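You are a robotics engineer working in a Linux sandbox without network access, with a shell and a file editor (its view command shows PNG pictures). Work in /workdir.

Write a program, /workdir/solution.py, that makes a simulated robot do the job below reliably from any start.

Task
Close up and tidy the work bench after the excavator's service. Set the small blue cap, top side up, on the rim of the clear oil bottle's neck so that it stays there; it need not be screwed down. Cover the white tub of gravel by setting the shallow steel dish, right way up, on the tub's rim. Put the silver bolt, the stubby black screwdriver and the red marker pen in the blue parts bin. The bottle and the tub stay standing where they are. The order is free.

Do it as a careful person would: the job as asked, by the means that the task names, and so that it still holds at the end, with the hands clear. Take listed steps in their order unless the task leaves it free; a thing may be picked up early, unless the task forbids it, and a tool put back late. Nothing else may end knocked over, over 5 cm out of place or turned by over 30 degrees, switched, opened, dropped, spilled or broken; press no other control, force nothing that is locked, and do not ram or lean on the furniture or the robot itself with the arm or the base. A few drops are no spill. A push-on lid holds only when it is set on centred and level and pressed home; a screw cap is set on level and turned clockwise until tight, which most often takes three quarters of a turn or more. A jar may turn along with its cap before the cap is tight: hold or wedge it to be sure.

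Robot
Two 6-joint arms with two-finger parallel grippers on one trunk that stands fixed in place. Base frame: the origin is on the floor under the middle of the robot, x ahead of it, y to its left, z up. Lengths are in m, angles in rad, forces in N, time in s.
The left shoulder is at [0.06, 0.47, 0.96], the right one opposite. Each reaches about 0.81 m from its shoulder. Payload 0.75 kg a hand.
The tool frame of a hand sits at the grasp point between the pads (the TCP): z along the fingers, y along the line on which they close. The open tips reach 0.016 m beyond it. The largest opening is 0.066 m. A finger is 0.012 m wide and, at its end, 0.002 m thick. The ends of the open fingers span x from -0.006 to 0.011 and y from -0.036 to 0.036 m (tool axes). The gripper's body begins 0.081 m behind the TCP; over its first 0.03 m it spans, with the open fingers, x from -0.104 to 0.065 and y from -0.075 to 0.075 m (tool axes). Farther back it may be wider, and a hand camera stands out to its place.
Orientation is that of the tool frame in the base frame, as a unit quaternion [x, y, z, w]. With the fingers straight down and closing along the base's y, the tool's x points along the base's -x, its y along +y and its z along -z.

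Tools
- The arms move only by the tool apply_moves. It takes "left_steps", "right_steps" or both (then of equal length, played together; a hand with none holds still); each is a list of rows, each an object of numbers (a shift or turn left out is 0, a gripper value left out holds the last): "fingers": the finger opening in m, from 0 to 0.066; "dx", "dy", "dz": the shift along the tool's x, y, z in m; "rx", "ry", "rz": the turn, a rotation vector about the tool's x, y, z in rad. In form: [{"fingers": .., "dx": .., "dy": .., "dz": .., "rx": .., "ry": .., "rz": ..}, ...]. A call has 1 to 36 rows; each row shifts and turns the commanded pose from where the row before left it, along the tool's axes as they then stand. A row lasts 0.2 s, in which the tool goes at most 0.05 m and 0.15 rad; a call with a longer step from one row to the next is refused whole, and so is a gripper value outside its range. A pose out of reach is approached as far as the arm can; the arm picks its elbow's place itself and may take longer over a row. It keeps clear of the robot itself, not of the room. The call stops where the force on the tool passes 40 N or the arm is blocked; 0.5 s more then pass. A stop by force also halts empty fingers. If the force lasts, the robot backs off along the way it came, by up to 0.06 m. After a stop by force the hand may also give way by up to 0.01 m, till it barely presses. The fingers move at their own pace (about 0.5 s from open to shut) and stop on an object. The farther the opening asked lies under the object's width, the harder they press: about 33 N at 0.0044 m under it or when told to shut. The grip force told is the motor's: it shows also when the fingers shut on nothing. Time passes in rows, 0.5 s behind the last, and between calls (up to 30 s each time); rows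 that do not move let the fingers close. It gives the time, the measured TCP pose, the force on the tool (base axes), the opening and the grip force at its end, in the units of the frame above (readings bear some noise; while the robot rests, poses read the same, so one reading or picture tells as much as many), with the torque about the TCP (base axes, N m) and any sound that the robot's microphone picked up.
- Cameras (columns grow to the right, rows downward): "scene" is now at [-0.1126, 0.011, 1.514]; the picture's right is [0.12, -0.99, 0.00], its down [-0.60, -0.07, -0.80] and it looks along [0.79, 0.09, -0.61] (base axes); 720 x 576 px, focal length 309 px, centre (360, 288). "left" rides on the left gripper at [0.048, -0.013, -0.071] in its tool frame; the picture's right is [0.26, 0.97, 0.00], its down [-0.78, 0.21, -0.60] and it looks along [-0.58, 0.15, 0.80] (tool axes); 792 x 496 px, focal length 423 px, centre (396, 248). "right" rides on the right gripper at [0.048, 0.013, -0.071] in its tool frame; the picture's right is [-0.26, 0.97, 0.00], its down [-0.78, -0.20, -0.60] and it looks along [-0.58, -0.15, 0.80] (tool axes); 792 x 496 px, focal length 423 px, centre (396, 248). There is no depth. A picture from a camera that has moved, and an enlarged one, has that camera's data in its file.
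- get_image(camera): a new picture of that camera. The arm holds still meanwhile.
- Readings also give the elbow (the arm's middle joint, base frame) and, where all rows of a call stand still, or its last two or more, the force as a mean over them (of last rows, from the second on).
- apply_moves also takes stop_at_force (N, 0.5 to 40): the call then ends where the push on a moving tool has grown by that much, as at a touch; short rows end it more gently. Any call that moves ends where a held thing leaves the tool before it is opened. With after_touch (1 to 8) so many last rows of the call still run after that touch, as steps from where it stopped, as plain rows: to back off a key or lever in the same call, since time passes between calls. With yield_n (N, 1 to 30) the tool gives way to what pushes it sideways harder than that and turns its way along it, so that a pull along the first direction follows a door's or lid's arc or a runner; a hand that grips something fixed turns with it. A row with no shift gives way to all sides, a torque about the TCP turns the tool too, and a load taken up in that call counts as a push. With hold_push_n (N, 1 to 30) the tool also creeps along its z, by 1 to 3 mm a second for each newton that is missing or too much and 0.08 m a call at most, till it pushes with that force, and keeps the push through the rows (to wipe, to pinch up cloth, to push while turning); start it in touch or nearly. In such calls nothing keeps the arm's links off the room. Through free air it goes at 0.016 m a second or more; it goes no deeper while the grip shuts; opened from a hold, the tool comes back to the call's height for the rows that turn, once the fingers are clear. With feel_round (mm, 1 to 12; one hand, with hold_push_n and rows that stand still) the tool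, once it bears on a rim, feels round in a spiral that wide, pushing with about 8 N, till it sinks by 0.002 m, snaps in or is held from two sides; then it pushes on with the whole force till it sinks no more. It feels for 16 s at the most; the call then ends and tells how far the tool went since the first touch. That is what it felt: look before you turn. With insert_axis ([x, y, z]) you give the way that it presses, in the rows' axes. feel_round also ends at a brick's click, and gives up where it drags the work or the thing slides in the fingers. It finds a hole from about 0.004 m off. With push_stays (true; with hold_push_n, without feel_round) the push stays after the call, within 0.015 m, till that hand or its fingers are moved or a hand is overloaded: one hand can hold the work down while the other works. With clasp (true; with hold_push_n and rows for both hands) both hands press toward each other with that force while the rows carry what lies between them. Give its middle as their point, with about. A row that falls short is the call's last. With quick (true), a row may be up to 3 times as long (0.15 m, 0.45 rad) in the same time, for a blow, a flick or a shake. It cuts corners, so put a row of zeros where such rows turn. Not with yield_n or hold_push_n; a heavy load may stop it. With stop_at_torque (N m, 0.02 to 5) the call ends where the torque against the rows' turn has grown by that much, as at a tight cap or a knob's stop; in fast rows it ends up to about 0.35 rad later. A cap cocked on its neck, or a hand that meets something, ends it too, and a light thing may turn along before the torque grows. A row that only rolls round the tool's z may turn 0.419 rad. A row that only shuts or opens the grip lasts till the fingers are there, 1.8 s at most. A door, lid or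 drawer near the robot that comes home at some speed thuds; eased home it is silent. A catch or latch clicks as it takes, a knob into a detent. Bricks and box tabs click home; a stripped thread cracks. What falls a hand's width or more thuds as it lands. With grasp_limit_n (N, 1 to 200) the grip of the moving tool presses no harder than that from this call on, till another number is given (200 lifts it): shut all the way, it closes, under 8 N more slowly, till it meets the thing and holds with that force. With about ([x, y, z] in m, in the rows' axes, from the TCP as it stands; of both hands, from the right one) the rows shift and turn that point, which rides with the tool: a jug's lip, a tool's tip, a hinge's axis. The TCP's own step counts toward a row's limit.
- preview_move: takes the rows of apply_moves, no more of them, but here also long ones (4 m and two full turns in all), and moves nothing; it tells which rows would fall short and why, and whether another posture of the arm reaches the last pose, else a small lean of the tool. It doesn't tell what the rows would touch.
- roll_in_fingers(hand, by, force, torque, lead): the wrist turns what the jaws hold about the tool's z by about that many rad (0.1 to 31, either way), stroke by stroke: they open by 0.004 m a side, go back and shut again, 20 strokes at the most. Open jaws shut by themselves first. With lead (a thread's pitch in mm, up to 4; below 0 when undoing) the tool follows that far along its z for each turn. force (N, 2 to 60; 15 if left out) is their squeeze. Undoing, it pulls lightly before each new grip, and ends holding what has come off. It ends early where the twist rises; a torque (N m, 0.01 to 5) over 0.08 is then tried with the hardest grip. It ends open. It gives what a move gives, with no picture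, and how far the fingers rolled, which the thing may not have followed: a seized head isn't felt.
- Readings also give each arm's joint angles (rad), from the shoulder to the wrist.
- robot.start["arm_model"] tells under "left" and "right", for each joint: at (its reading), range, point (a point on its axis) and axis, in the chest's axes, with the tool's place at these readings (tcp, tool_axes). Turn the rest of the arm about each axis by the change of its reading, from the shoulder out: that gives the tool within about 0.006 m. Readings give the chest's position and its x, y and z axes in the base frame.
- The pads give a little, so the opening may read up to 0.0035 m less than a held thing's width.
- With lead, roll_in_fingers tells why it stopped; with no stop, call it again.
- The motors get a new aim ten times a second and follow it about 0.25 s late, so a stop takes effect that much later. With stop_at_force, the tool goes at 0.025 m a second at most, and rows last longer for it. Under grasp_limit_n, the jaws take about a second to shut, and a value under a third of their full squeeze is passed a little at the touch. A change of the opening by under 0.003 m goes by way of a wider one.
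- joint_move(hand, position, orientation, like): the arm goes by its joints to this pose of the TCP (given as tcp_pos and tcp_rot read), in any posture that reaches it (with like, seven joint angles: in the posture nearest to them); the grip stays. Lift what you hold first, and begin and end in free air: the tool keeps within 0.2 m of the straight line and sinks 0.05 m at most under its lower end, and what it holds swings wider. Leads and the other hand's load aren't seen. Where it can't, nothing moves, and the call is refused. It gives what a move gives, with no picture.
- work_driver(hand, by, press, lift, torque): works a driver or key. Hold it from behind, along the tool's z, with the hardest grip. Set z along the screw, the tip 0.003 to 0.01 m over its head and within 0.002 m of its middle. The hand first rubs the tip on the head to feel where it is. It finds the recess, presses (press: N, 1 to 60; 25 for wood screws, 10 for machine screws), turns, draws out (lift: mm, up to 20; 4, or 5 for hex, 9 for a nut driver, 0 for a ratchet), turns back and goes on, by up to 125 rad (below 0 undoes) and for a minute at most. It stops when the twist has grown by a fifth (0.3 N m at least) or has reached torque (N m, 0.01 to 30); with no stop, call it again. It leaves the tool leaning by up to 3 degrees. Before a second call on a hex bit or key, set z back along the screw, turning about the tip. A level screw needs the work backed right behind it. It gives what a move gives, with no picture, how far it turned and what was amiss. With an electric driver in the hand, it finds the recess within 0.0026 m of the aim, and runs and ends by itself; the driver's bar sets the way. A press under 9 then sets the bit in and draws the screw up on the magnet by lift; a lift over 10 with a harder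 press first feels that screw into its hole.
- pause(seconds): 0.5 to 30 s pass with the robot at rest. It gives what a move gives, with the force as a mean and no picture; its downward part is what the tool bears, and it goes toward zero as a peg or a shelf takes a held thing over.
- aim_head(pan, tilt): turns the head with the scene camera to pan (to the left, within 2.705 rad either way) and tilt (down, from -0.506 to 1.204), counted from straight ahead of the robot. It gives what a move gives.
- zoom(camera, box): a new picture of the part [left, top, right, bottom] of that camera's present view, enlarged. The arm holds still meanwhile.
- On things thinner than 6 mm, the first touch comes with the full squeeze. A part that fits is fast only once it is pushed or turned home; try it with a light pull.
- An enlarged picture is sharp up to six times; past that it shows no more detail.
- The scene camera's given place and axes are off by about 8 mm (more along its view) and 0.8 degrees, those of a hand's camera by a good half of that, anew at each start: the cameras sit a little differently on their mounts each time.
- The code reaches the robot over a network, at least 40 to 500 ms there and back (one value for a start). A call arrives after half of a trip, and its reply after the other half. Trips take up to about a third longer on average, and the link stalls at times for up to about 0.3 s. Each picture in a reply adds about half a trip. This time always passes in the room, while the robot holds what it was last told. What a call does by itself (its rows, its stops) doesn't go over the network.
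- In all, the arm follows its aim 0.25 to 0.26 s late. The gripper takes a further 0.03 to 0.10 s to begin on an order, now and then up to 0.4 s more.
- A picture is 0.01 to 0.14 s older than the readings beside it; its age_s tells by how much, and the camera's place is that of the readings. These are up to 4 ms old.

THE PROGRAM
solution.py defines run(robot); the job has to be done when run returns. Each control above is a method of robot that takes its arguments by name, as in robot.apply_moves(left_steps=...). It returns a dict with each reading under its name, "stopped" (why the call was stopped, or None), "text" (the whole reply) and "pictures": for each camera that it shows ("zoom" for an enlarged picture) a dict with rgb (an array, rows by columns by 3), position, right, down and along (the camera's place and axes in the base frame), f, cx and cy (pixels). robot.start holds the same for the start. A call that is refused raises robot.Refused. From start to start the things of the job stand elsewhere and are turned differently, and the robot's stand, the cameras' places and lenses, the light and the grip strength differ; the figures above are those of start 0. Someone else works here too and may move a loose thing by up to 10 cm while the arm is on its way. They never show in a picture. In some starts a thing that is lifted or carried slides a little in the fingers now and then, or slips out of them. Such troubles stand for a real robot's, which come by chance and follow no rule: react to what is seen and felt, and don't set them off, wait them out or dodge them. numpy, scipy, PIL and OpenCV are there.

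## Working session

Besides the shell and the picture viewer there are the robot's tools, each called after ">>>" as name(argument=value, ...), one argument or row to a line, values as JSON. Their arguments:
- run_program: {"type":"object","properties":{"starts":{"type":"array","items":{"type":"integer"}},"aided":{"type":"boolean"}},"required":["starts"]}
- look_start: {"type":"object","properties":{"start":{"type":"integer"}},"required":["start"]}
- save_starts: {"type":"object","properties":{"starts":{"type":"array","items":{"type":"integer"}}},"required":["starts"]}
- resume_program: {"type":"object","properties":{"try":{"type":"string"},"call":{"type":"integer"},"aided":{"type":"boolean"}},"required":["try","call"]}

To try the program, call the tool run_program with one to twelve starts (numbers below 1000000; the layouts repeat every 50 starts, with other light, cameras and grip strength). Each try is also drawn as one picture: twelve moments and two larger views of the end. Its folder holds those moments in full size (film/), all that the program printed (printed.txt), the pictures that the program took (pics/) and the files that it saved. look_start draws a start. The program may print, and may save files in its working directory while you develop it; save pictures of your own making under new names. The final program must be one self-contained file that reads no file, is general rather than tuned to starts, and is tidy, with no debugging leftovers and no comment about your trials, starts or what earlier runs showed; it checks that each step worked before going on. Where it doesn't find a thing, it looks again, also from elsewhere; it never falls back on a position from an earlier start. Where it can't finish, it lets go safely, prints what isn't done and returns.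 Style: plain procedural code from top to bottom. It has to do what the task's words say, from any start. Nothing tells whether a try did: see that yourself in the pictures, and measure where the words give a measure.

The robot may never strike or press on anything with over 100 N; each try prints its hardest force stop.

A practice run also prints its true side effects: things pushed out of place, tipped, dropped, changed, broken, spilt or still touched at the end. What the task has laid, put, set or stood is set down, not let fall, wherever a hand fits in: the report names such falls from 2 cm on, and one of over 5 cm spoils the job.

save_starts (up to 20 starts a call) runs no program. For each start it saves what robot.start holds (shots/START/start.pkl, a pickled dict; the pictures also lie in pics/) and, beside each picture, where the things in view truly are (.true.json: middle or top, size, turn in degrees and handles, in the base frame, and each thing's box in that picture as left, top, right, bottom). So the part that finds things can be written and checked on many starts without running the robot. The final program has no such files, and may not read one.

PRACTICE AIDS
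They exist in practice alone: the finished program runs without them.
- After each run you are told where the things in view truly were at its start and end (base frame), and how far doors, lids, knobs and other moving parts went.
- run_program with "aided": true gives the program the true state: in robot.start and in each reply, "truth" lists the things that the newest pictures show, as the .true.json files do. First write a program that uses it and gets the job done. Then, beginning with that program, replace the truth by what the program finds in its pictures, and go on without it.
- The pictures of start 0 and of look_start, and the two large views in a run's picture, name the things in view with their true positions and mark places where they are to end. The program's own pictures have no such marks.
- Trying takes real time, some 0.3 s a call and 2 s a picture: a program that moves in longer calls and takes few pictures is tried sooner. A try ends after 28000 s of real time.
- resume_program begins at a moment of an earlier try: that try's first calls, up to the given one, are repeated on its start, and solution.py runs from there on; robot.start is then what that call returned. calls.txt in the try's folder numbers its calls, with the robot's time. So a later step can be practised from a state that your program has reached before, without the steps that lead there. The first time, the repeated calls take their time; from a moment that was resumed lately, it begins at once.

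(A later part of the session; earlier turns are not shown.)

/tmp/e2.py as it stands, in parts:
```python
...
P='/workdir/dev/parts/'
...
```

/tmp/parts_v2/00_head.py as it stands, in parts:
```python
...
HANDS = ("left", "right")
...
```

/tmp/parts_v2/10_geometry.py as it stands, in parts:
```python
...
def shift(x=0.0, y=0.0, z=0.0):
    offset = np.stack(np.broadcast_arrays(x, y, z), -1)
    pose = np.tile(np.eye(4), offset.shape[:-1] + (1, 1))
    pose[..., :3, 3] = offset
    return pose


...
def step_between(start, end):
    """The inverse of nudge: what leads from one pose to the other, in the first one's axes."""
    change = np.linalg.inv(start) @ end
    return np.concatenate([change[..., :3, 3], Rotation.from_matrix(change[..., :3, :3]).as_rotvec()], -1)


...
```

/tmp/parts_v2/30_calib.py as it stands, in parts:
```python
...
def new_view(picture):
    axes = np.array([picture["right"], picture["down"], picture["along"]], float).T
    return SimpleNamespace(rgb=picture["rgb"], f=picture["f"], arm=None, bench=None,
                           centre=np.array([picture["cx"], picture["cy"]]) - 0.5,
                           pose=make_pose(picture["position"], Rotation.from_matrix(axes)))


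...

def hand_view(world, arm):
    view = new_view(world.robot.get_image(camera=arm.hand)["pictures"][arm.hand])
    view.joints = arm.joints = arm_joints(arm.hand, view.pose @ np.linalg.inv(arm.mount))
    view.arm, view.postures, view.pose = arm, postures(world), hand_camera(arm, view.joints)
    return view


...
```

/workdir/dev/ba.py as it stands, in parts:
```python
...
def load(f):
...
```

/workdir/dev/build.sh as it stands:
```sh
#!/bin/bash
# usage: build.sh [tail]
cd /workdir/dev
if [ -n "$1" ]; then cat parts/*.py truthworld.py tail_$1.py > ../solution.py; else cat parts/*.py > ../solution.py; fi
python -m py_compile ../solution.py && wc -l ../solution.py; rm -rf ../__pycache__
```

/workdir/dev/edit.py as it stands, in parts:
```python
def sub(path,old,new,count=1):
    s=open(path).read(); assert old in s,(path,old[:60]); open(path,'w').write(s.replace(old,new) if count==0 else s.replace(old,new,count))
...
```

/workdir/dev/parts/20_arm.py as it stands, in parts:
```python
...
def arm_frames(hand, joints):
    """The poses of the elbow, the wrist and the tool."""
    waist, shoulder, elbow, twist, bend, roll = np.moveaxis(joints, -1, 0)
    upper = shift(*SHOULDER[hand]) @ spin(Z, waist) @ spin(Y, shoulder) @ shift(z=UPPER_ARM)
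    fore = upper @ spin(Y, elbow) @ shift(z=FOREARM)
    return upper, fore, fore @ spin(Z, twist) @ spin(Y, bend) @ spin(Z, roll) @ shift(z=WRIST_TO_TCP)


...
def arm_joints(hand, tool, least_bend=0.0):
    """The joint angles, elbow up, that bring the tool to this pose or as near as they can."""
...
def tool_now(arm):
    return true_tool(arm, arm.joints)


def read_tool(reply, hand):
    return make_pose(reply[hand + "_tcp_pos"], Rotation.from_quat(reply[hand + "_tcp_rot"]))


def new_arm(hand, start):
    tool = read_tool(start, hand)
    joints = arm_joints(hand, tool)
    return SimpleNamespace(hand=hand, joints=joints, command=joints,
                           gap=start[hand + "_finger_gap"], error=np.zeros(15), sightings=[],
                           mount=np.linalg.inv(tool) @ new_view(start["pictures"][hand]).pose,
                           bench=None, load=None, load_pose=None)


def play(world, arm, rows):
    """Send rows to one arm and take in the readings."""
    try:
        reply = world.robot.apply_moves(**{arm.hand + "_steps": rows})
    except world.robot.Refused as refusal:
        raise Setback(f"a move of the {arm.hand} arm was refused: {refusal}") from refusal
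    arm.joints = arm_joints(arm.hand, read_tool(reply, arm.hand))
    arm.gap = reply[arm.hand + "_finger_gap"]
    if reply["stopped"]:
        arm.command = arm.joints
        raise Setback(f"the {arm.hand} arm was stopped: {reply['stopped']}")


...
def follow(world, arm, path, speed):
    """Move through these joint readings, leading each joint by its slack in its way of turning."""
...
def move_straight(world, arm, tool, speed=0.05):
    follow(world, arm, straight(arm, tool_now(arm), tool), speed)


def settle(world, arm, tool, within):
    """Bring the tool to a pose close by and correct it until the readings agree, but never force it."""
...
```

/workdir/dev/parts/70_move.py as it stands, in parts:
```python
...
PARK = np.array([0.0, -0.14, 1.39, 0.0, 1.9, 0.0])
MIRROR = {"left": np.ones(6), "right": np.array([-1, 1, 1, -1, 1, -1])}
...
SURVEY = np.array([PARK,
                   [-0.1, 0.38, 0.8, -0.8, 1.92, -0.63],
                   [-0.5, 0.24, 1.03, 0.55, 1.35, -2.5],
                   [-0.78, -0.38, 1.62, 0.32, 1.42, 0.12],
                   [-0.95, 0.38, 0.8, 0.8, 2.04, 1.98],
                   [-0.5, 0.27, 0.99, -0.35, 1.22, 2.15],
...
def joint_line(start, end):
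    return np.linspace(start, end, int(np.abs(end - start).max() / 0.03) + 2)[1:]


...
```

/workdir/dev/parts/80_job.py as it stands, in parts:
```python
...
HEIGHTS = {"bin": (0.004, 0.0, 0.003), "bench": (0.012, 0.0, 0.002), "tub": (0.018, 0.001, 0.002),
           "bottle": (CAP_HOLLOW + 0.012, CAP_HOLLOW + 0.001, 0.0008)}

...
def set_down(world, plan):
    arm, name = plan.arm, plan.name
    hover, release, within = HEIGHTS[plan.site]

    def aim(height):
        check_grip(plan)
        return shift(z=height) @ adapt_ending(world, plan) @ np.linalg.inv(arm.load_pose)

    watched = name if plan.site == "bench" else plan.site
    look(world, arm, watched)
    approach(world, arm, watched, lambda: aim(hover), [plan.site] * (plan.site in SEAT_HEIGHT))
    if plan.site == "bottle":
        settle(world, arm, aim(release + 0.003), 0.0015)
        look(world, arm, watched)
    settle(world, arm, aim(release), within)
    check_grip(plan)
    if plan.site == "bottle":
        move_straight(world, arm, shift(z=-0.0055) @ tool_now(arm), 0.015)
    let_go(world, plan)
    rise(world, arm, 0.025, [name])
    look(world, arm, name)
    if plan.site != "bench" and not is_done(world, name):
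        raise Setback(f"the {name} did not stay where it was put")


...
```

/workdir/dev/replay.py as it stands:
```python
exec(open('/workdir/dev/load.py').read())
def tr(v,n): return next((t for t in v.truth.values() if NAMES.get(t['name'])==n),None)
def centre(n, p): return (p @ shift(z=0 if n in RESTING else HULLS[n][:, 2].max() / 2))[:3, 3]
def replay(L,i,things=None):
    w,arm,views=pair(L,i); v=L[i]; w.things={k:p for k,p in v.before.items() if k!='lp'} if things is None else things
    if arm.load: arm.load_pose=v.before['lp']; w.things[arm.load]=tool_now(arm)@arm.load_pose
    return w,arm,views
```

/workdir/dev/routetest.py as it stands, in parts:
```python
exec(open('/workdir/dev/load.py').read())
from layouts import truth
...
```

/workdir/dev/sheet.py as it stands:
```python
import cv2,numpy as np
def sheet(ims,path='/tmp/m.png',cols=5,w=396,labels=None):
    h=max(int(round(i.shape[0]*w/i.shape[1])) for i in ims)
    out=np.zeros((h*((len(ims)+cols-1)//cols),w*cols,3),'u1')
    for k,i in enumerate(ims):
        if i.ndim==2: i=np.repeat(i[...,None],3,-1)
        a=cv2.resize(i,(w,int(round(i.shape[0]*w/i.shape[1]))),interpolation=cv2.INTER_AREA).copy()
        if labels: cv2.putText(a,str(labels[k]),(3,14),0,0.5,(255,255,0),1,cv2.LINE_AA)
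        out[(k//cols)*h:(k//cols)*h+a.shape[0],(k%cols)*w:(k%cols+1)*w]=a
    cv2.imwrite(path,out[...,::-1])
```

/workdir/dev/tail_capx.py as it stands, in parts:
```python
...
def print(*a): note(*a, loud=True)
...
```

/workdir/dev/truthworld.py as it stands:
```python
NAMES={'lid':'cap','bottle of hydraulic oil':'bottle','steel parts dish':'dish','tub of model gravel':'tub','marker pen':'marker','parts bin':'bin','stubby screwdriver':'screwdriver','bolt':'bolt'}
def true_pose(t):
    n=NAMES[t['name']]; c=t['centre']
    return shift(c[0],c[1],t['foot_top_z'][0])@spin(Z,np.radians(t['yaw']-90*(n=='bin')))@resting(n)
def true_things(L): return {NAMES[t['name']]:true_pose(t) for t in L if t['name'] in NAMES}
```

```bash
cd /workdir/dev; cat > tail_probe.py <<'E'

import pickle
np.set_printoptions(precision=2, suppress=True, linewidth=200, floatmode='fixed', sign=' ')
def run(robot):
    w = SimpleNamespace(robot=robot)
    for hand in HANDS:
        arm = new_arm(hand, robot.start)
        print(hand, robot.start[hand + '_tcp_pos'], robot.start[hand + '_tcp_rot'], {k: np.array(v).tolist() for k, v in robot.start['pictures'][hand].items() if k != 'rgb'})
        def shot(tag):
            r = robot.get_image(camera=hand)
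            if tag == 'start': print({k: v for k, v in r.items() if k not in ('pictures', 'truth')}, {k: np.array(v).tolist() for k, v in r['pictures'][hand].items() if k != 'rgb'})
            v = new_view(r['pictures'][hand])
            p = robot.pause(seconds=0.5)
            seen = v.pose @ np.linalg.inv(arm.mount)
            print(tag, 'pic-last', step_between(arm.read, seen) * 1000, 'pic-pause', step_between(read_tool(p, hand), seen) * 1000, 'model', step_between(seen, arm_frames(hand, arm_joints(hand, seen))[2]) * 1000, flush=True)
        arm.read = read_tool(robot.start, hand)
        shot('start')
        class R:
            Refused = robot.Refused
            def apply_moves(s, **k):
                r = robot.apply_moves(**k); arm.read = read_tool(r, hand); return r
        w.robot = R()
        for joints in list(SURVEY * MIRROR[hand]) + [PARK]:
            follow(w, arm, joint_line(arm.joints, joints), 0.22); shot('post ')
E
./build.sh probe
```

```text
1473 ../solution.py
```

>>> run_program(
  starts=[9],
  aided=true,
)

```text
start 9: the program ran to its end; ended at 101 s after 52 calls; force stops 0; side effects: none; picture: runs/021_start9/film.png
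truly, at the start (base frame, m): lid middle [0.49, -0.55, 0.908], turned -90.0 degrees; bottle of hydraulic oil middle [0.529, -0.434, 0.994], turned -85.0 degrees; steel parts dish middle [0.57, -0.09, 0.921], turned -90.0 degrees; tub of model gravel middle [0.43, -0.298, 0.943], turned -105.0 degrees; marker pen middle [0.367, 0.395, 0.909], turned 82.0 degrees; parts bin middle [0.486, 0.146, 0.962], turned 91.0 degrees; stubby screwdriver middle [0.341, 0.008, 0.916], turned -17.0 degrees; bolt middle [0.366, -0.187, 0.909], turned 164.0 degrees
truly, at the end (base frame, m): lid middle [0.49, -0.55, 0.908], turned -90.0 degrees; bottle of hydraulic oil middle [0.529, -0.434, 0.994], turned -85.0 degrees; steel parts dish middle [0.57, -0.09, 0.921], turned -90.0 degrees; tub of model gravel middle [0.43, -0.298, 0.943], turned -105.0 degrees; marker pen middle [0.367, 0.395, 0.909], turned 82.0 degrees; parts bin middle [0.486, 0.146, 0.962], turned 91.0 degrees; stubby screwdriver middle [0.341, 0.008, 0.916], turned -17.0 degrees; bolt middle [0.366, -0.187, 0.909], turned 164.0 degrees; right bench drawer middle [0.468, -0.42, 0.789], slid to 0.0 (shut 0.0, open 0.34)
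truly, parts that move: left bench drawer slides from 0 (shut) to 340 (open) mm: 0 at the start, 0 to 0 on the way, 0 at the end; kitchen scale tare button slides from 0 (shut) to 2 (open) mm: -0 at the start, -0 to -0 on the way, -0 at the end; charger start key slides from 0 (shut) to 2 (open) mm: -0 at the start, -0 to -0 on the way, -0 at the end; right bench drawer slides from 0 (shut) to 340 (open) mm: 0 at the start, 0 to 0 on the way, 0 at the end
  0.28  0.67] pic-pause [-0.84 -0.33  0.09  1.04 -1.31 -1.21] model [ 0.00  0.00 -0.00  0.00  0.00  0.00]
post  pic-last [ 0.02 -0.89  0.24  3.31 -2.23  3.00] pic-pause [-0.20 -1.30  0.72  2.51 -2.59  0.11] model [ 0.00  0.00  0.00  0.00  0.00 -0.00]
post  pic-last [ 0.48 -0.82 -0.46 -0.07 -3.61 -3.53] pic-pause [ 0.28 -0.62 -0.16  1.05 -2.02 -0.81] model [ 0.00  0.00 -0.00 -0.00  0.00 -0.00]
post  pic-last [-0.41 -0.73 -0.48  1.36 -2.99  1.52] pic-pause [ 0.15 -0.47 -0.13  1.67 -2.33 -0.29] model [ 0.00  0.00  0.00 -0.00  0.00 -0.00]
post  pic-last [-0.46 -0.16  0.45  0.06  0.59 -0.65] pic-pause [-0.86 -0.36  0.35  0.05 -1.40  1.36] model [ 0.00  0.00 -0.00  0.00  0.00  0.00]
right [0.2775, -0.2203, 1.2127] [0.0, 1.0, -0.003, -0.003] {'position': [0.2297, -0.2063, 1.2832], 'right': [0.2552, 0.9669, -0.0081], 'down': [0.7799, -0.2008, 0.5929], 'along': [0.5716, -0.1576, -0.8052], 'f': 423.4, 'cx': 396.0, 'cy': 248.0, 'age_s': 0.103}
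{'stopped': None, 'text': 'taken', 'taken': ''} {'position': [0.2295, -0.2061, 1.2835], 'right': [0.2545, 0.967, -0.0115], 'down': [0.781, -0.1985, 0.5922], 'along': [0.5703, -0.1597, -0.8057], 'f': 423.4, 'cx': 396.0, 'cy': 248.0, 'age_s': 0.082}
start pic-last [ 0.31  0.01 -0.26  3.06  1.70 -0.65] pic-pause [-0.09  0.11 -0.26 -0.94 -0.29  1.35] model [ 0.00  0.00  0.00 -0.00 -0.00 -0.00]
post  pic-last [ 0.29 -0.07 -0.04 -1.50  1.46  1.80] pic-pause [-0.01  0.33 -0.34 -1.50 -0.53 -0.22] model [ 0.00  0.00  0.00  0.00 -0.00 -0.00]
post  pic-last [ 0.03  0.07  0.35 -2.23  2.81  1.73] pic-pause [ 0.15 -0.56  0.42 -0.82  0.05  3.12] model [ 0.00  0.00  0.00  0.00  0.00  0.00]
post  pic-last [ 0.56 -1.58 -0.49 -0.86 -2.61  3.58] pic-pause [ 0.60 -1.52 -0.43  1.17 -1.05  2.45] model [-0.00 -0.00  0.00 -0.00 -0.00 -0.00]
post  pic-last [-0.28  0.27 -0.36 -2.21  0.84  0.22] pic-pause [-0.68 -0.01 -0.52 -0.85 -0.75  2.10] model [-0.00 -0.00  0.00  0.00 -0.00  0.00]
post  pic-last [-0.93 -1.40 -1.14 -1.44 -1.53 -0.41] pic-pause [-1.14 -1.41 -0.79 -1.44 -1.53 -0.41] model [ 0.00 -0.00  0.00  0.00  0.00 -0.00]
post  pic-last [-0.91 -1.26 -0.31 -2.22 -2.09  3.36] pic-pause [-0.94 -1.23  0.06 -2.22 -2.09  3.36] model [ 0.00  0.00  0.00 -0.00  0.00  0.00]
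post  pic-last [-0.78 -0.70 -0.31 -0.11 -2.80  2.44] pic-pause [-0.57 -1.02  0.02 -1.52 -0.58  1.46] model [ 0.00  0.00  0.00 -0.00  0.00 -0.00]
post  pic-last [ 0.50  0.25 -0.41 -0.35  2.86  3.56] pic-pause [-0.19  0.15 -0.50 -0.35  0.86  1.56] model [ 0.00  0.00  0.00 -0.00  0.00  0.00]
```

```bash
cd /workdir/dev; cat > tail_probe.py <<'E'

import pickle
np.set_printoptions(precision=2, suppress=True, linewidth=200, floatmode='fixed', sign=' ')
def run(robot):
    w = SimpleNamespace(robot=robot); out = []
    rng = np.random.default_rng(0)
    for hand in HANDS:
        arm = new_arm(hand, robot.start); data = []
        class R:
            Refused = robot.Refused
            def apply_moves(s, **k):
                r = robot.apply_moves(**k); arm.read = read_tool(r, hand); arm.j = r[hand + '_joint angles']; return r
        w.robot = R()
        for joints in list(SURVEY * MIRROR[hand]) * 3 + [PARK]:
            follow(w, arm, joint_line(arm.joints, joints + rng.normal(0, 0.03, 6)), 0.22)
            r = robot.get_image(camera=hand)
            data.append((arm.read, new_view(r['pictures'][hand]).pose @ np.linalg.inv(arm.mount), arm.j))
        out.append(data)
    pickle.dump(out, open('pairs.pkl', 'wb'))
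E
./build.sh probe
```

```text
1468 ../solution.py
```

>>> run_program(
  starts=[9,19],
  aided=true,
)

```text
start 9: the program ran to its end; ended at 212 s after 88 calls; force stops 0; side effects: none; picture: runs/022_start9/film.png
truly, at the start (base frame, m): lid middle [0.49, -0.55, 0.908], turned -90.0 degrees; bottle of hydraulic oil middle [0.529, -0.434, 0.994], turned -85.0 degrees; steel parts dish middle [0.57, -0.09, 0.921], turned -90.0 degrees; tub of model gravel middle [0.43, -0.298, 0.943], turned -105.0 degrees; marker pen middle [0.367, 0.395, 0.909], turned 82.0 degrees; parts bin middle [0.486, 0.146, 0.962], turned 91.0 degrees; stubby screwdriver middle [0.341, 0.008, 0.916], turned -17.0 degrees; bolt middle [0.366, -0.187, 0.909], turned 164.0 degrees
truly, at the end (base frame, m): lid middle [0.49, -0.55, 0.908], turned -90.0 degrees; bottle of hydraulic oil middle [0.529, -0.434, 0.994], turned -85.0 degrees; steel parts dish middle [0.57, -0.09, 0.921], turned -90.0 degrees; tub of model gravel middle [0.43, -0.298, 0.943], turned -105.0 degrees; marker pen middle [0.367, 0.395, 0.909], turned 82.0 degrees; parts bin middle [0.486, 0.146, 0.962], turned 91.0 degrees; stubby screwdriver middle [0.341, 0.008, 0.916], turned -17.0 degrees; bolt middle [0.366, -0.187, 0.909], turned 164.0 degrees; right bench drawer middle [0.468, -0.42, 0.789], slid to 0.0 (shut 0.0, open 0.34)
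truly, parts that move: left bench drawer slides from 0 (shut) to 340 (open) mm: 0 at the start, 0 to 0 on the way, 0 at the end; kitchen scale tare button slides from 0 (shut) to 2 (open) mm: -0 at the start, -0 to -0 on the way, -0 at the end; charger start key slides from 0 (shut) to 2 (open) mm: -0 at the start, -0 to -0 on the way, -0 at the end; right bench drawer slides from 0 (shut) to 340 (open) mm: 0 at the start, 0 to 0 on the way, 0 at the end

start 19: the program ran to its end; ended at 183 s after 88 calls; force stops 0; side effects: none; picture: runs/022_start19/film.png
truly, at the start (base frame, m): lid middle [0.54, -0.4, 0.908], turned -90.0 degrees; bottle of hydraulic oil middle [0.576, -0.252, 0.994], turned -12.0 degrees; steel parts dish middle [0.646, 0.05, 0.921], turned -92.0 degrees; tub of model gravel middle [0.45, 0.0, 0.943], turned 95.0 degrees; marker pen middle [0.526, 0.554, 0.909], turned 150.0 degrees; parts bin middle [0.534, 0.281, 0.962], turned -78.0 degrees; stubby screwdriver middle [0.394, 0.12, 0.916], turned 165.0 degrees; bolt middle [0.507, 0.15, 0.909], turned 163.0 degrees
truly, at the end (base frame, m): lid middle [0.54, -0.4, 0.908], turned -90.0 degrees; bottle of hydraulic oil middle [0.576, -0.252, 0.994], turned -12.0 degrees; steel parts dish middle [0.646, 0.05, 0.921], turned -92.0 degrees; tub of model gravel middle [0.45, 0.0, 0.943], turned 95.0 degrees; marker pen middle [0.526, 0.554, 0.909], turned 150.0 degrees; parts bin middle [0.534, 0.281, 0.962], turned -78.0 degrees; stubby screwdriver middle [0.394, 0.12, 0.916], turned 165.0 degrees; bolt middle [0.507, 0.15, 0.909], turned 163.0 degrees; kitchen scale tare button middle [0.634, 0.455, 0.919], slid to -0.0 (shut 0.0, open 0.002)
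truly, parts that move: kitchen scale tare button slides from 0 (shut) to 2 (open) mm: -0 at the start, -0 to -0 on the way, -0 at the end; left bench drawer slides from 0 (shut) to 340 (open) mm: 0 at the start, 0 to 0 on the way, 0 at the end; charger start key slides from 0 (shut) to 2 (open) mm: -0 at the start, -0 to -0 on the way, -0 at the end; right bench drawer slides from 0 (shut) to 340 (open) mm: 0 at the start, 0 to 0 on the way, 0 at the end
```

```bash
cd /workdir/dev; cat > /tmp/a.py <<'E'
exec(open('/workdir/dev/load.py').read())
np.set_printoptions(precision=2)
for f in sorted(glob.glob('/workdir/runs/022_*/pairs.pkl')):
    for data in pickle.load(open(f,'rb')):
        R=np.array([d[0] for d in data]); P=np.array([d[1] for d in data])
        diff=(P-R)[:,:3,3]*1000
        A=np.vstack([np.c_[np.eye(3),r[:3,:3]] for r in R]); x=np.linalg.lstsq(A,diff.ravel(),rcond=None)[0]
        res=(diff.ravel()-A@x).reshape(-1,3)
        rot=Rotation.from_matrix(P[:,:3,:3]@np.swapaxes(R[:,:3,:3],1,2)).as_rotvec()*1000
        y=np.linalg.lstsq(A,rot.ravel(),rcond=None)[0]
        print('raw rms',np.sqrt((diff**2).mean(0)),'b,m',x,'res',res.std(0),'max',np.abs(res).max(),'| rot',y,(rot.ravel()-A@y).reshape(-1,3).std(0))
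E
python /tmp/a.py
```

```text
raw rms [0.8  0.54 0.28] b,m [ 0.35 -0.36  0.6   0.49  0.16  0.67] res [0.15 0.12 0.13] max 0.34376603219145907 | rot [-0.22  1.14  0.12  0.24  0.06  0.67] [0.88 0.8  0.96]
raw rms [0.97 0.96 0.62] b,m [ 0.82 -0.27 -0.4   1.12  0.58 -0.61] res [0.21 0.23 0.2 ] max 0.6619548227826941 | rot [-0.3   0.96 -0.31 -1.11  0.82  0.45] [1.14 0.8  1.54]
raw rms [0.54 0.81 0.5 ] b,m [-0.05  0.63  0.37 -0.35 -0.76  0.43] res [0.29 0.25 0.32] max 0.7160998669674077 | rot [ 0.14  1.04 -0.78  0.71 -1.62 -2.09] [1.48 1.31 1.55]
raw rms [0.78 1.07 0.53] b,m [-0.42  0.91 -0.29 -0.19 -0.77 -0.69] res [0.41 0.24 0.17] max 1.4424786708467079 | rot [ 0.43  1.3   0.38 -0.63 -0.3   0.99] [1.36 0.89 1.37]
```

```bash
cd /workdir/dev; cat edit.py; python - <<'E'
import sys; sys.path.insert(0,'.')
from edit import *
sub('parts/20_arm.py','''    return SimpleNamespace(hand=hand, joints=joints, command=joints,
''','''    return SimpleNamespace(hand=hand, joints=joints, command=joints, reading=tool,
                           reading_error=np.zeros(6), reading_checks=0.3 * np.eye(6, 7),
''')
sub('parts/20_arm.py','''    arm.joints = arm_joints(arm.hand, read_tool(reply, arm.hand))
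''','''    arm.reading = read_tool(reply, arm.hand)
    arm.joints = arm_joints(arm.hand, shift(*arm.reading_error[:3]) @ arm.reading @ shift(*arm.reading_error[3:]))
''')
sub('parts/30_calib.py','''def hand_view(world, arm):
    view = new_view(world.robot.get_image(camera=arm.hand)["pictures"][arm.hand])
    view.joints = arm.joints = arm_joints(arm.hand, view.pose @ np.linalg.inv(arm.mount))
''','''def check_reading(arm, tool):
    """Fit the offsets, one in base axes and one in tool axes, by which readings differ from the pictures' data."""
    check = np.c_[np.eye(3), arm.reading[:3, :3], tool[:3, 3] - arm.reading[:3, 3]]
    arm.reading_checks = np.vstack([arm.reading_checks, check])
    arm.reading_error = np.linalg.lstsq(arm.reading_checks[:, :6], arm.reading_checks[:, 6], rcond=None)[0]


def hand_view(world, arm):
    view = new_view(world.robot.get_image(camera=arm.hand)["pictures"][arm.hand])
    tool = view.pose @ np.linalg.inv(arm.mount)
    check_reading(arm, tool)
    view.joints = arm.joints = arm_joints(arm.hand, tool)
''')
E
cat > tail_probe.py <<'E'

import pickle
np.set_printoptions(precision=1, suppress=True, linewidth=200, floatmode='fixed', sign=' ')
def run(robot):
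    d = pickle.load(open('/workdir/dev/probe_state.pkl', 'rb'))
    arm = SimpleNamespace(hand='right', **d['arms']['right'], reading_error=np.array([-0.55, 1.8, 0.3, 0, 0, 0]) / 1000)
    arm.command = arm.joints
    w = SimpleNamespace(robot=robot)
    def shot():
        t = {NAMES.get(x['name']): x for x in robot.get_image(camera='right')['truth']}
        return [(t[k]['centre'], t[k]['tilt']) for k in ('cap', 'bottle') if k in t]
    T0 = shift(*(d['things']['bottle'][:3, 3] + [0, 0, 0.189] - (tool_now(arm) @ arm.load_pose)[:3, 3])) @ tool_now(arm)
    move_straight(w, arm, shift(z=0.01) @ T0)
    for dx, dy, push in ((0, 0, 3), (1.5, 0, 3), (0, 1.5, 3), (-1.5, 0, 3), (0, -1.5, 3), (0, 0, 1.5), (1, 1, 1.5), (-1, -1, 1.5)):
        T = shift(dx / 1000, dy / 1000, 0.0) @ T0
        move_straight(w, arm, shift(z=0.004) @ T)
        settle(w, arm, T, 0.0008)
        a = (tool_now(arm) - T0)[:3, 3] * 1000
        r = robot.apply_moves(right_steps=[{}] * 3, hold_push_n=push, feel_round=3, insert_axis=(-tool_now(arm)[2, :3]).tolist())
        arm.joints = arm.command = arm_joints('right', shift(*arm.reading_error[:3]) @ read_tool(r, 'right'))
        print(dx, dy, a, (tool_now(arm) - T0)[:3, 3] * 1000, r['time'], shot(), r['stopped'], [l[:200] for l in r['text'].split('\n') if 'fe' in l and 'tcp' not in l], flush=True)
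        move_straight(w, arm, shift(z=0.016) @ tool_now(arm), 0.03)
E
./build.sh probe
```

```text
def sub(path,old,new,count=1):
    s=open(path).read(); assert old in s,(path,old[:60]); open(path,'w').write(s.replace(old,new) if count==0 else s.replace(old,new,count))
def between(path,a,b,new):
    s=open(path).read(); i=s.index(a); j=s.index(b,i) if b else len(s); open(path,'w').write(s[:i]+new+s[j:])
1482 ../solution.py
```

>>> resume_program(
  try="018_start9",
  call=71,
  aided=true,
)

```text
start 9: the program ran to its end; ended at 392 s after 53 calls; force stops 0; side effects: oil bottle was pushed out of place; oil bottle/cap is still touched; picture: runs/023_start9/film.png
truly, at the start (base frame, m): lid middle [0.49, -0.55, 0.908], turned -90.0 degrees; bottle of hydraulic oil middle [0.529, -0.434, 0.994], turned -85.0 degrees; steel parts dish middle [0.57, -0.09, 0.921], turned -90.0 degrees; tub of model gravel middle [0.43, -0.298, 0.943], turned -105.0 degrees; marker pen middle [0.367, 0.395, 0.909], turned 82.0 degrees; parts bin middle [0.486, 0.146, 0.962], turned 91.0 degrees; stubby screwdriver middle [0.341, 0.008, 0.916], turned -17.0 degrees; bolt middle [0.366, -0.187, 0.909], turned 164.0 degrees
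truly, at the end (base frame, m): lid middle [0.528, -0.44, 1.099], turned -118.0 degrees; bottle of hydraulic oil middle [0.525, -0.439, 1.006], turned -44.0 degrees; steel parts dish middle [0.57, -0.09, 0.921], turned -90.0 degrees; tub of model gravel middle [0.43, -0.298, 0.943], turned -105.0 degrees; marker pen middle [0.367, 0.395, 0.909], turned 82.0 degrees; parts bin middle [0.486, 0.146, 0.962], turned 91.0 degrees; stubby screwdriver middle [0.341, 0.008, 0.916], turned -17.0 degrees; bolt middle [0.366, -0.187, 0.909], turned 164.0 degrees; right bench drawer middle [0.468, -0.42, 0.789], slid to 0.0 (shut 0.0, open 0.34); ink pad middle [0.92, -0.43, 0.908], turned -90.0 degrees; oil flow dial middle [0.778, -0.751, 0.956], turned to 0.0 degrees (shut -120.0, open 120.0); test card middle [0.72, -0.09, 0.901]
truly, parts that move: right bench drawer slides from 0 (shut) to 340 (open) mm: 0 at the start, 0 to 0 on the way, 0 at the end; oil flow dial turns from -120 (shut) to 120 (open) degrees: 0 at the start, 0 to 0 on the way, 0 at the end; left stick turns from 0 (shut) to 25 (open) degrees: 0 at the start, 0 to 0 on the way, 0 at the end
0 0 [-0.2  0.1  0.4] [ -1.5   1.5 -10.9] 202.6 [([0.527, -0.432, 1.087], 0), ([0.527, -0.432, 0.994], 0)] None []
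1.5 0 [ 1.1  0.3  2.2] [ -3.4  -0.3 -11.3] 230.2 [([0.525, -0.434, 1.086], 0), ([0.525, -0.434, 0.994], 0)] None []
0 1.5 [-0.2  2.0 -0.6] [  4.7   3.1 -11.6] 255.3 [([0.533, -0.431, 1.087], 1), ([0.532, -0.43, 0.994], 1)] None []
-1.5 0 [-1.1 -0.1  0.3] [  0.6   1.9 -11.5] 278.5 [([0.529, -0.432, 1.087], 1), ([0.527, -0.432, 0.995], 1)] None []
0 -1.5 [ 0.3 -0.8  0.4] [ -0.7   2.6 -12.1] 303.4 [([0.528, -0.431, 1.086], 0), ([0.528, -0.43, 0.994], 0)] None []
0 0 [ 0.4 -0.9  1.1] [  5.3  -5.5 -11.5] 332.9 [([0.534, -0.439, 1.087], 2), ([0.53, -0.438, 0.995], 2)] None []
1 1 [ 1.3  0.8  0.4] [ -4.6  -0.1 -12.3] 358.7 [([0.524, -0.433, 1.086], 0), ([0.523, -0.433, 0.994], 0)] None []
-1 -1 [-1.7 -0.1  2.2] [  1.7  -4.6 -12.2] 388.7 [([0.53, -0.438, 1.086], 1), ([0.528, -0.437, 0.994], 1)] None []
```

```bash
cd /workdir/dev; python - <<'E'
import sys; sys.path.insert(0,'.')
from edit import *
sub('parts/80_job.py','''    if plan.site == "bottle":
        move_straight(world, arm, shift(z=-0.0055) @ tool_now(arm), 0.015)
''','')
sub('parts/80_job.py','CAP_HOLLOW + 0.001, 0.0008)','CAP_HOLLOW, 0.0007)')
E
./build.sh capx
```

```text
1542 ../solution.py
```

>>> run_program(
  starts=[9,19,30,4],
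  aided=true,
)

```text
start 9: the program ran to its end; ended at 519 s after 224 calls; force stops 0; side effects: none; picture: runs/024_start9/film.png
truly, at the start (base frame, m): lid middle [0.49, -0.55, 0.908], turned -90.0 degrees; bottle of hydraulic oil middle [0.529, -0.434, 0.994], turned -85.0 degrees; steel parts dish middle [0.57, -0.09, 0.921], turned -90.0 degrees; tub of model gravel middle [0.43, -0.298, 0.943], turned -105.0 degrees; marker pen middle [0.367, 0.395, 0.909], turned 82.0 degrees; parts bin middle [0.486, 0.146, 0.962], turned 91.0 degrees; stubby screwdriver middle [0.341, 0.008, 0.916], turned -17.0 degrees; bolt middle [0.366, -0.187, 0.909], turned 164.0 degrees
truly, at the end (base frame, m): lid middle [0.524, -0.438, 1.086], turned 180.0 degrees; bottle of hydraulic oil middle [0.524, -0.438, 0.994], turned -86.0 degrees; steel parts dish middle [0.57, -0.09, 0.921], turned -90.0 degrees; tub of model gravel middle [0.43, -0.298, 0.943], turned -105.0 degrees; marker pen middle [0.367, 0.395, 0.909], turned 82.0 degrees; parts bin middle [0.486, 0.146, 0.962], turned 91.0 degrees; stubby screwdriver middle [0.341, 0.008, 0.916], turned -17.0 degrees; bolt middle [0.366, -0.187, 0.909], turned 164.0 degrees; right bench drawer middle [0.468, -0.42, 0.789], slid to 0.0 (shut 0.0, open 0.34)
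truly, parts that move: right bench drawer slides from 0 (shut) to 340 (open) mm: 0 at the start, 0 to 0 on the way, 0 at the end; left bench drawer slides from 0 (shut) to 340 (open) mm: 0 at the start, 0 to 0 on the way, 0 at the end; kitchen scale tare button slides from 0 (shut) to 2 (open) mm: -0 at the start, -0 to -0 on the way, -0 at the end; charger start key slides from 0 (shut) to 2 (open) mm: -0 at the start, -0 to -0 on the way, -0 at the end; oil flow dial turns from -120 (shut) to 120 (open) degrees: 0 at the start, 0 to 0 on the way, 0 at the end; transmitter power switch slides from -12 (shut) to 0 (open) mm: -0 at the start, -0 to -0 on the way, -0 at the end; right stick turns from 0 (shut) to 25 (open) degrees: 0 at the start, 0 to 0 on the way, 0 at the end; right stick sideways turns from 0 (shut) to 25 (open) degrees: -0 at the start, -0 to -0 on the way, -0 at the end
[224 t=516 c=98] Not done: the marker is not in the bin.
[224 t=516 c=98] Not done: the screwdriver is not in the bin.
[224 t=516 c=98] Not done: the bolt is not in the bin.
[224 t=516 c=98] Not done: the dish is not on the tub.
[224 t=516 c=99] end: real 905 views 84

start 19: the program ran to its end; ended at 401 s after 230 calls; force stops 0; side effects: none; picture: runs/024_start19/film.png
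truly, at the start (base frame, m): lid middle [0.54, -0.4, 0.908], turned -90.0 degrees; bottle of hydraulic oil middle [0.576, -0.252, 0.994], turned -12.0 degrees; steel parts dish middle [0.646, 0.05, 0.921], turned -92.0 degrees; tub of model gravel middle [0.45, 0.0, 0.943], turned 95.0 degrees; marker pen middle [0.526, 0.554, 0.909], turned 150.0 degrees; parts bin middle [0.534, 0.281, 0.962], turned -78.0 degrees; stubby screwdriver middle [0.394, 0.12, 0.916], turned 165.0 degrees; bolt middle [0.507, 0.15, 0.909], turned 163.0 degrees
truly, at the end (base frame, m): lid middle [0.567, -0.254, 1.086], turned -108.0 degrees; bottle of hydraulic oil middle [0.567, -0.254, 0.994], turned -13.0 degrees; steel parts dish middle [0.646, 0.05, 0.921], turned -92.0 degrees; tub of model gravel middle [0.45, 0.0, 0.943], turned 95.0 degrees; marker pen middle [0.526, 0.554, 0.909], turned 150.0 degrees; parts bin middle [0.534, 0.281, 0.962], turned -78.0 degrees; stubby screwdriver middle [0.394, 0.12, 0.916], turned 165.0 degrees; bolt middle [0.507, 0.15, 0.909], turned 163.0 degrees
truly, parts that move: kitchen scale tare button slides from 0 (shut) to 2 (open) mm: -0 at the start, -0 to -0 on the way, -0 at the end; left bench drawer slides from 0 (shut) to 340 (open) mm: 0 at the start, 0 to 0 on the way, 0 at the end; charger start key slides from 0 (shut) to 2 (open) mm: -0 at the start, -0 to -0 on the way, -0 at the end; right bench drawer slides from 0 (shut) to 340 (open) mm: 0 at the start, 0 to 0 on the way, 0 at the end; oil flow dial turns from -120 (shut) to 120 (open) degrees: 0 at the start, 0 to 0 on the way, 0 at the end; transmitter power switch slides from -12 (shut) to 0 (open) mm: -0 at the start, -0 to -0 on the way, -0 at the end; right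 stick turns from 0 (shut) to 25 (open) degrees: 0 at the start, 0 to 0 on the way, 0 at the end; right stick sideways turns from 0 (shut) to 25 (open) degrees: -0 at the start, -0 to -0 on the way, -0 at the end
[230 t=400 c=110] Not done: the marker is not in the bin.
[230 t=400 c=110] Not done: the screwdriver is not in the bin.
[230 t=400 c=110] Not done: the bolt is not in the bin.
[230 t=400 c=110] Not done: the dish is not on the tub.
[230 t=400 c=111] end: real 830 views 92

start 30: the program ran to its end; ended at 515 s after 239 calls; force stops 0; side effects: none; picture: runs/024_start30/film.png
truly, at the start (base frame, m): lid middle [0.54, -0.35, 0.908], turned -90.0 degrees; bottle of hydraulic oil middle [0.45, -0.316, 0.994], turned 3.0 degrees; steel parts dish middle [0.618, 0.119, 0.921], turned 169.0 degrees; tub of model gravel middle [0.554, -0.156, 0.943], turned -153.0 degrees; marker pen middle [0.461, 0.521, 0.909], turned 175.0 degrees; parts bin middle [0.587, 0.328, 0.962], turned 90.0 degrees; stubby screwdriver middle [0.446, 0.177, 0.916], turned -179.0 degrees; bolt middle [0.416, 0.102, 0.909], turned -52.0 degrees; kitchen scale tare button middle [0.634, 0.505, 0.919], slid to -0.0 (shut 0.0, open 0.002); left bench drawer middle [0.518, 0.365, 0.789], slid to 0.0 (shut 0.0, open 0.34)
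truly, at the end (base frame, m): lid middle [0.446, -0.317, 1.086], turned -17.0 degrees; bottle of hydraulic oil middle [0.446, -0.317, 0.994], turned 3.0 degrees; steel parts dish middle [0.618, 0.119, 0.921], turned 169.0 degrees; tub of model gravel middle [0.554, -0.156, 0.943], turned -153.0 degrees; marker pen middle [0.461, 0.521, 0.909], turned 175.0 degrees; parts bin middle [0.587, 0.328, 0.962], turned 90.0 degrees; stubby screwdriver middle [0.446, 0.177, 0.916], turned -179.0 degrees; bolt middle [0.416, 0.102, 0.909], turned -52.0 degrees; left bench drawer middle [0.518, 0.365, 0.789], slid to 0.0 (shut 0.0, open 0.34)
truly, parts that move: kitchen scale tare button slides from 0 (shut) to 2 (open) mm: -0 at the start, -0 to -0 on the way, -0 at the end; left bench drawer slides from 0 (shut) to 340 (open) mm: 0 at the start, 0 to 0 on the way, 0 at the end; right bench drawer slides from 0 (shut) to 340 (open) mm: 0 at the start, 0 to 0 on the way, 0 at the end; oil flow dial turns from -120 (shut) to 120 (open) degrees: 0 at the start, 0 to 0 on the way, 0 at the end; transmitter power switch slides from -12 (shut) to 0 (open) mm: -0 at the start, -0 to -0 on the way, -0 at the end; right stick turns from 0 (shut) to 25 (open) degrees: 0 at the start, 0 to 0 on the way, 0 at the end; right stick sideways turns from 0 (shut) to 25 (open) degrees: -0 at the start, -0 to -0 on the way, -0 at the end; right track lever turns from 0 (shut) to 25 (open) degrees: 0 at the start, 0 to 0 on the way, 0 at the end
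[239 t=513 c=108] Not done: the marker is not in the bin.
[239 t=513 c=108] Not done: the screwdriver is not in the bin.
[239 t=513 c=108] Not done: the bolt is not in the bin.
[239 t=513 c=108] Not done: the dish is not on the tub.
[239 t=513 c=108] end: real 961 views 88

start 4: the program ran to its end; ended at 495 s after 225 calls; force stops 0; side effects: none; picture: runs/024_start4/film.png
truly, at the start (base frame, m): lid middle [0.49, -0.35, 0.908], turned -90.0 degrees; bottle of hydraulic oil middle [0.335, -0.176, 0.994], turned 46.0 degrees; steel parts dish middle [0.57, 0.11, 0.921], turned -90.0 degrees; tub of model gravel middle [0.503, -0.077, 0.943], turned 114.0 degrees; marker pen middle [0.433, 0.487, 0.909], turned 151.0 degrees; parts bin middle [0.438, 0.299, 0.962], turned -85.0 degrees; stubby screwdriver middle [0.35, 0.151, 0.916], turned 76.0 degrees; bolt middle [0.356, 0.021, 0.909], turned -88.0 degrees
truly, at the end (base frame, m): lid middle [0.338, -0.175, 1.086], turned -72.0 degrees; bottle of hydraulic oil middle [0.338, -0.175, 0.994], turned 47.0 degrees; steel parts dish middle [0.57, 0.11, 0.921], turned -90.0 degrees; tub of model gravel middle [0.503, -0.077, 0.943], turned 114.0 degrees; marker pen middle [0.433, 0.487, 0.909], turned 151.0 degrees; parts bin middle [0.438, 0.299, 0.962], turned -85.0 degrees; stubby screwdriver middle [0.35, 0.151, 0.916], turned 76.0 degrees; bolt middle [0.356, 0.021, 0.909], turned -88.0 degrees; left bench drawer middle [0.468, 0.365, 0.789], slid to 0.0 (shut 0.0, open 0.34)
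truly, parts that move: left bench drawer slides from 0 (shut) to 340 (open) mm: 0 at the start, 0 to 0 on the way, 0 at the end; kitchen scale tare button slides from 0 (shut) to 2 (open) mm: -0 at the start, -0 to -0 on the way, -0 at the end; charger start key slides from 0 (shut) to 2 (open) mm: -0 at the start, -0 to -0 on the way, -0 at the end; right bench drawer slides from 0 (shut) to 340 (open) mm: 0 at the start, 0 to 0 on the way, 0 at the end; oil flow dial turns from -120 (shut) to 120 (open) degrees: 0 at the start, 0 to 0 on the way, 0 at the end; transmitter power switch slides from -12 (shut) to 0 (open) mm: -0 at the start, -0 to -0 on the way, -0 at the end; right stick turns from 0 (shut) to 25 (open) degrees: 0 at the start, 0 to 0 on the way, 0 at the end; right stick sideways turns from 0 (shut) to 25 (open) degrees: -0 at the start, -0 to -0 on the way, -0 at the end
[225 t=492 c=115] Not done: the marker is not in the bin.
[225 t=492 c=115] Not done: the screwdriver is not in the bin.
[225 t=492 c=115] Not done: the bolt is not in the bin.
[225 t=492 c=115] Not done: the dish is not on the tub.
[225 t=492 c=115] end: real 938 views 92
```

```bash
cd /workdir/dev; python capstat.py '024*' | cut -c1-200
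```

```text
024_start19
  27 est err [-0.0 -0.4  1.1] res [-0.0 -0.2  0.1] => off 0.2 [-0.0  0.2] tilt 1 yaw 227.0 lean 33 y [ 0.1 -1.0] -> 0 
  39 est err [ 0.3  0.1  1.2] res [-0.6 -0.4  0.7] => off 1.1 [-0.9 -0.5] tilt 1 yaw 231.0 lean 38 y [ 0.1 -1.0] -> 0 
  51 est err [-0.3  1.2  0.6] res [-0.6 -0.2 -0.5] => off 1.4 [-0.3 -1.4] tilt 2 yaw 232.0 lean 38 y [ 0.2 -1.0] -> 0 
  63 est err [-0.9  0.2  1.2] res [-0.3  0.1  0.8] => off 0.6 [ 0.6 -0.2] tilt 0 yaw 229.0 lean 37 y [ 0.1 -1.0] -> 0 
  75 est err [-0.3  0.7  1.4] res [-0.3 -0.0 -1.0] => off 0.8 [-0.0 -0.8] tilt 2 yaw 263.0 lean 37 y [ 0.7 -0.7] -> 0 
  87 est err [-0.2 -0.1  1.0] res [-0.3 -0.0  0.5] => off 0.1 [-0.1  0.1] tilt 2 yaw 265.0 lean 36 y [ 0.2 -1.0] -> 0 
024_start30
  27 est err [ 0.7 -0.8 -0.2] res [ 0.2 -0.2  0.5] => off 0.8 [-0.5  0.7] tilt 4 yaw 123.0 lean 18 y [-0.6 -0.8] -> 0 
  39 est err [-0.2 -0.0 -0.8] res [-0.2 -0.2 -0.3] => off 0.2 [ 0.0 -0.2] tilt 0 yaw 73.0 lean 2 y [ 0.0 -1.0] -> 0 
  51 est err [ 0.2 -0.9 -0.9] res [ 0.7  0.2  0.1] => off 1.2 [ 0.5  1.1] tilt 0 yaw 26.0 lean 2 y [-0.0 -1.0] -> 0 
  61 est err [ 0.6  0.5 -0.5] res [ 0.4  0.1  0.6] => off 0.5 [-0.2 -0.4] tilt 1 yaw 25.0 lean 2 y [-0.0 -1.0] -> 0 
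  71 est err [-0.0 -0.2 -0.2] res [-0.3  0.1  0.1] => off 0.4 [-0.3  0.3] tilt 0 yaw 25.0 lean 1 y [-0.0 -1.0] -> 0 
  83 est err [ 0.5 -0.3 -0.5] res [ 0.7 -0.3  0.2] => off 0.2 [ 0.2 -0.0] tilt 0 yaw 340.0 lean 1 y [ 0.0 -1.0] -> 0 
024_start4
  27 est err [-0.4  0.2  0.9] res [ 0.5 -0.5  0.0] => off 1.2 [ 0.9 -0.7] tilt 1 yaw 236.0 lean 1 y [ 0.0  1.0] -> 0 
  39 est err [ 0.1 -0.5  1.2] res [ 0.2 -0.0  0.3] => off 0.5 [ 0.1  0.5] tilt 1 yaw 47.0 lean 1 y [-0.5 -0.9] -> 0 
  51 est err [-0.7  0.6  1.1] res [ 0.4  0.6  0.4] => off 1.1 [ 1.1  0.0] tilt 1 yaw 192.0 lean 0 y [-0.7  0.7] -> 0 
  63 est err [-0.3  0.0  1.6] res [-0.2 -0.2 -0.8] => off 0.2 [ 0.1 -0.2] tilt 0 yaw 258.0 lean 1 y [ 0.3 -0.9] -> 0 
  75 est err [-0.5  0.5  1.4] res [ 0.1  0.4 -0.4] => off 0.6 [ 0.5 -0.1] tilt 0 yaw 97.0 lean 0 y [ 1.0  0.1] -> 0 
  87 est err [-0.7  0.7  1.3] res [-0.3 -0.2  0.2] => off 1.0 [ 0.4 -0.9] tilt 1 yaw 241.0 lean 1 y [-0.7  0.7] -> 0 
024_start9
  27 est err [ 0.7 -0.6  0.4] res [-0.2 -0.1  0.6] => off 1.0 [-0.9  0.4] tilt 0 yaw 277.0 lean 17 y [-0.3 -1.0] -> 0 
  37 est err [ 0.9  0.2  0.3] res [ 0.3 -0.3  0.0] => off 0.9 [-0.7 -0.6] tilt 0 yaw 277.0 lean 17 y [ 0.4 -0.9] -> 0 
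  47 est err [ 0.8 -0.1  0.1] res [-0.2 -0.3 -0.3] => off 1.1 [-1.1 -0.2] tilt 1 yaw 277.0 lean 17 y [-0.3 -1.0] -> 0 
  59 est err [ 0.9 -0.8  0.6] res [-0.3  0.3  1.0] => off 1.7 [-1.2  1.1] tilt 1 yaw 272.0 lean 16 y [ 0.4 -0.9] -> 0 
  69 est err [ 0.6 -0.4  0.6] res [ 0.0 -0.1  0.5] => off 0.6 [-0.5  0.3] tilt 1 yaw 267.0 lean 17 y [-0.3 -1.0] -> 0 
  79 est err [-0.3 -0.3 -0.1] res [-0.1  0.0 -0.2] => off 0.4 [ 0.1  0.3] tilt 0 yaw 266.0 lean 17 y [-0.3 -1.0] -> 0 
```

```bash
cd /workdir/dev; rm -rf /tmp/parts_v3; cp -r parts /tmp/parts_v3; ls ../runs | grep -E '^01[2-7]' | tr '\n' ' '; ./build.sh log
```

```text
012_start4 013_start4 014_start4 015_start0 015_start4 015_start7 016_start13 016_start19 016_start4 016_start9 017_start17 017_start19 017_start2 017_start21 017_start28 017_start29 1537 ../solution.py
```

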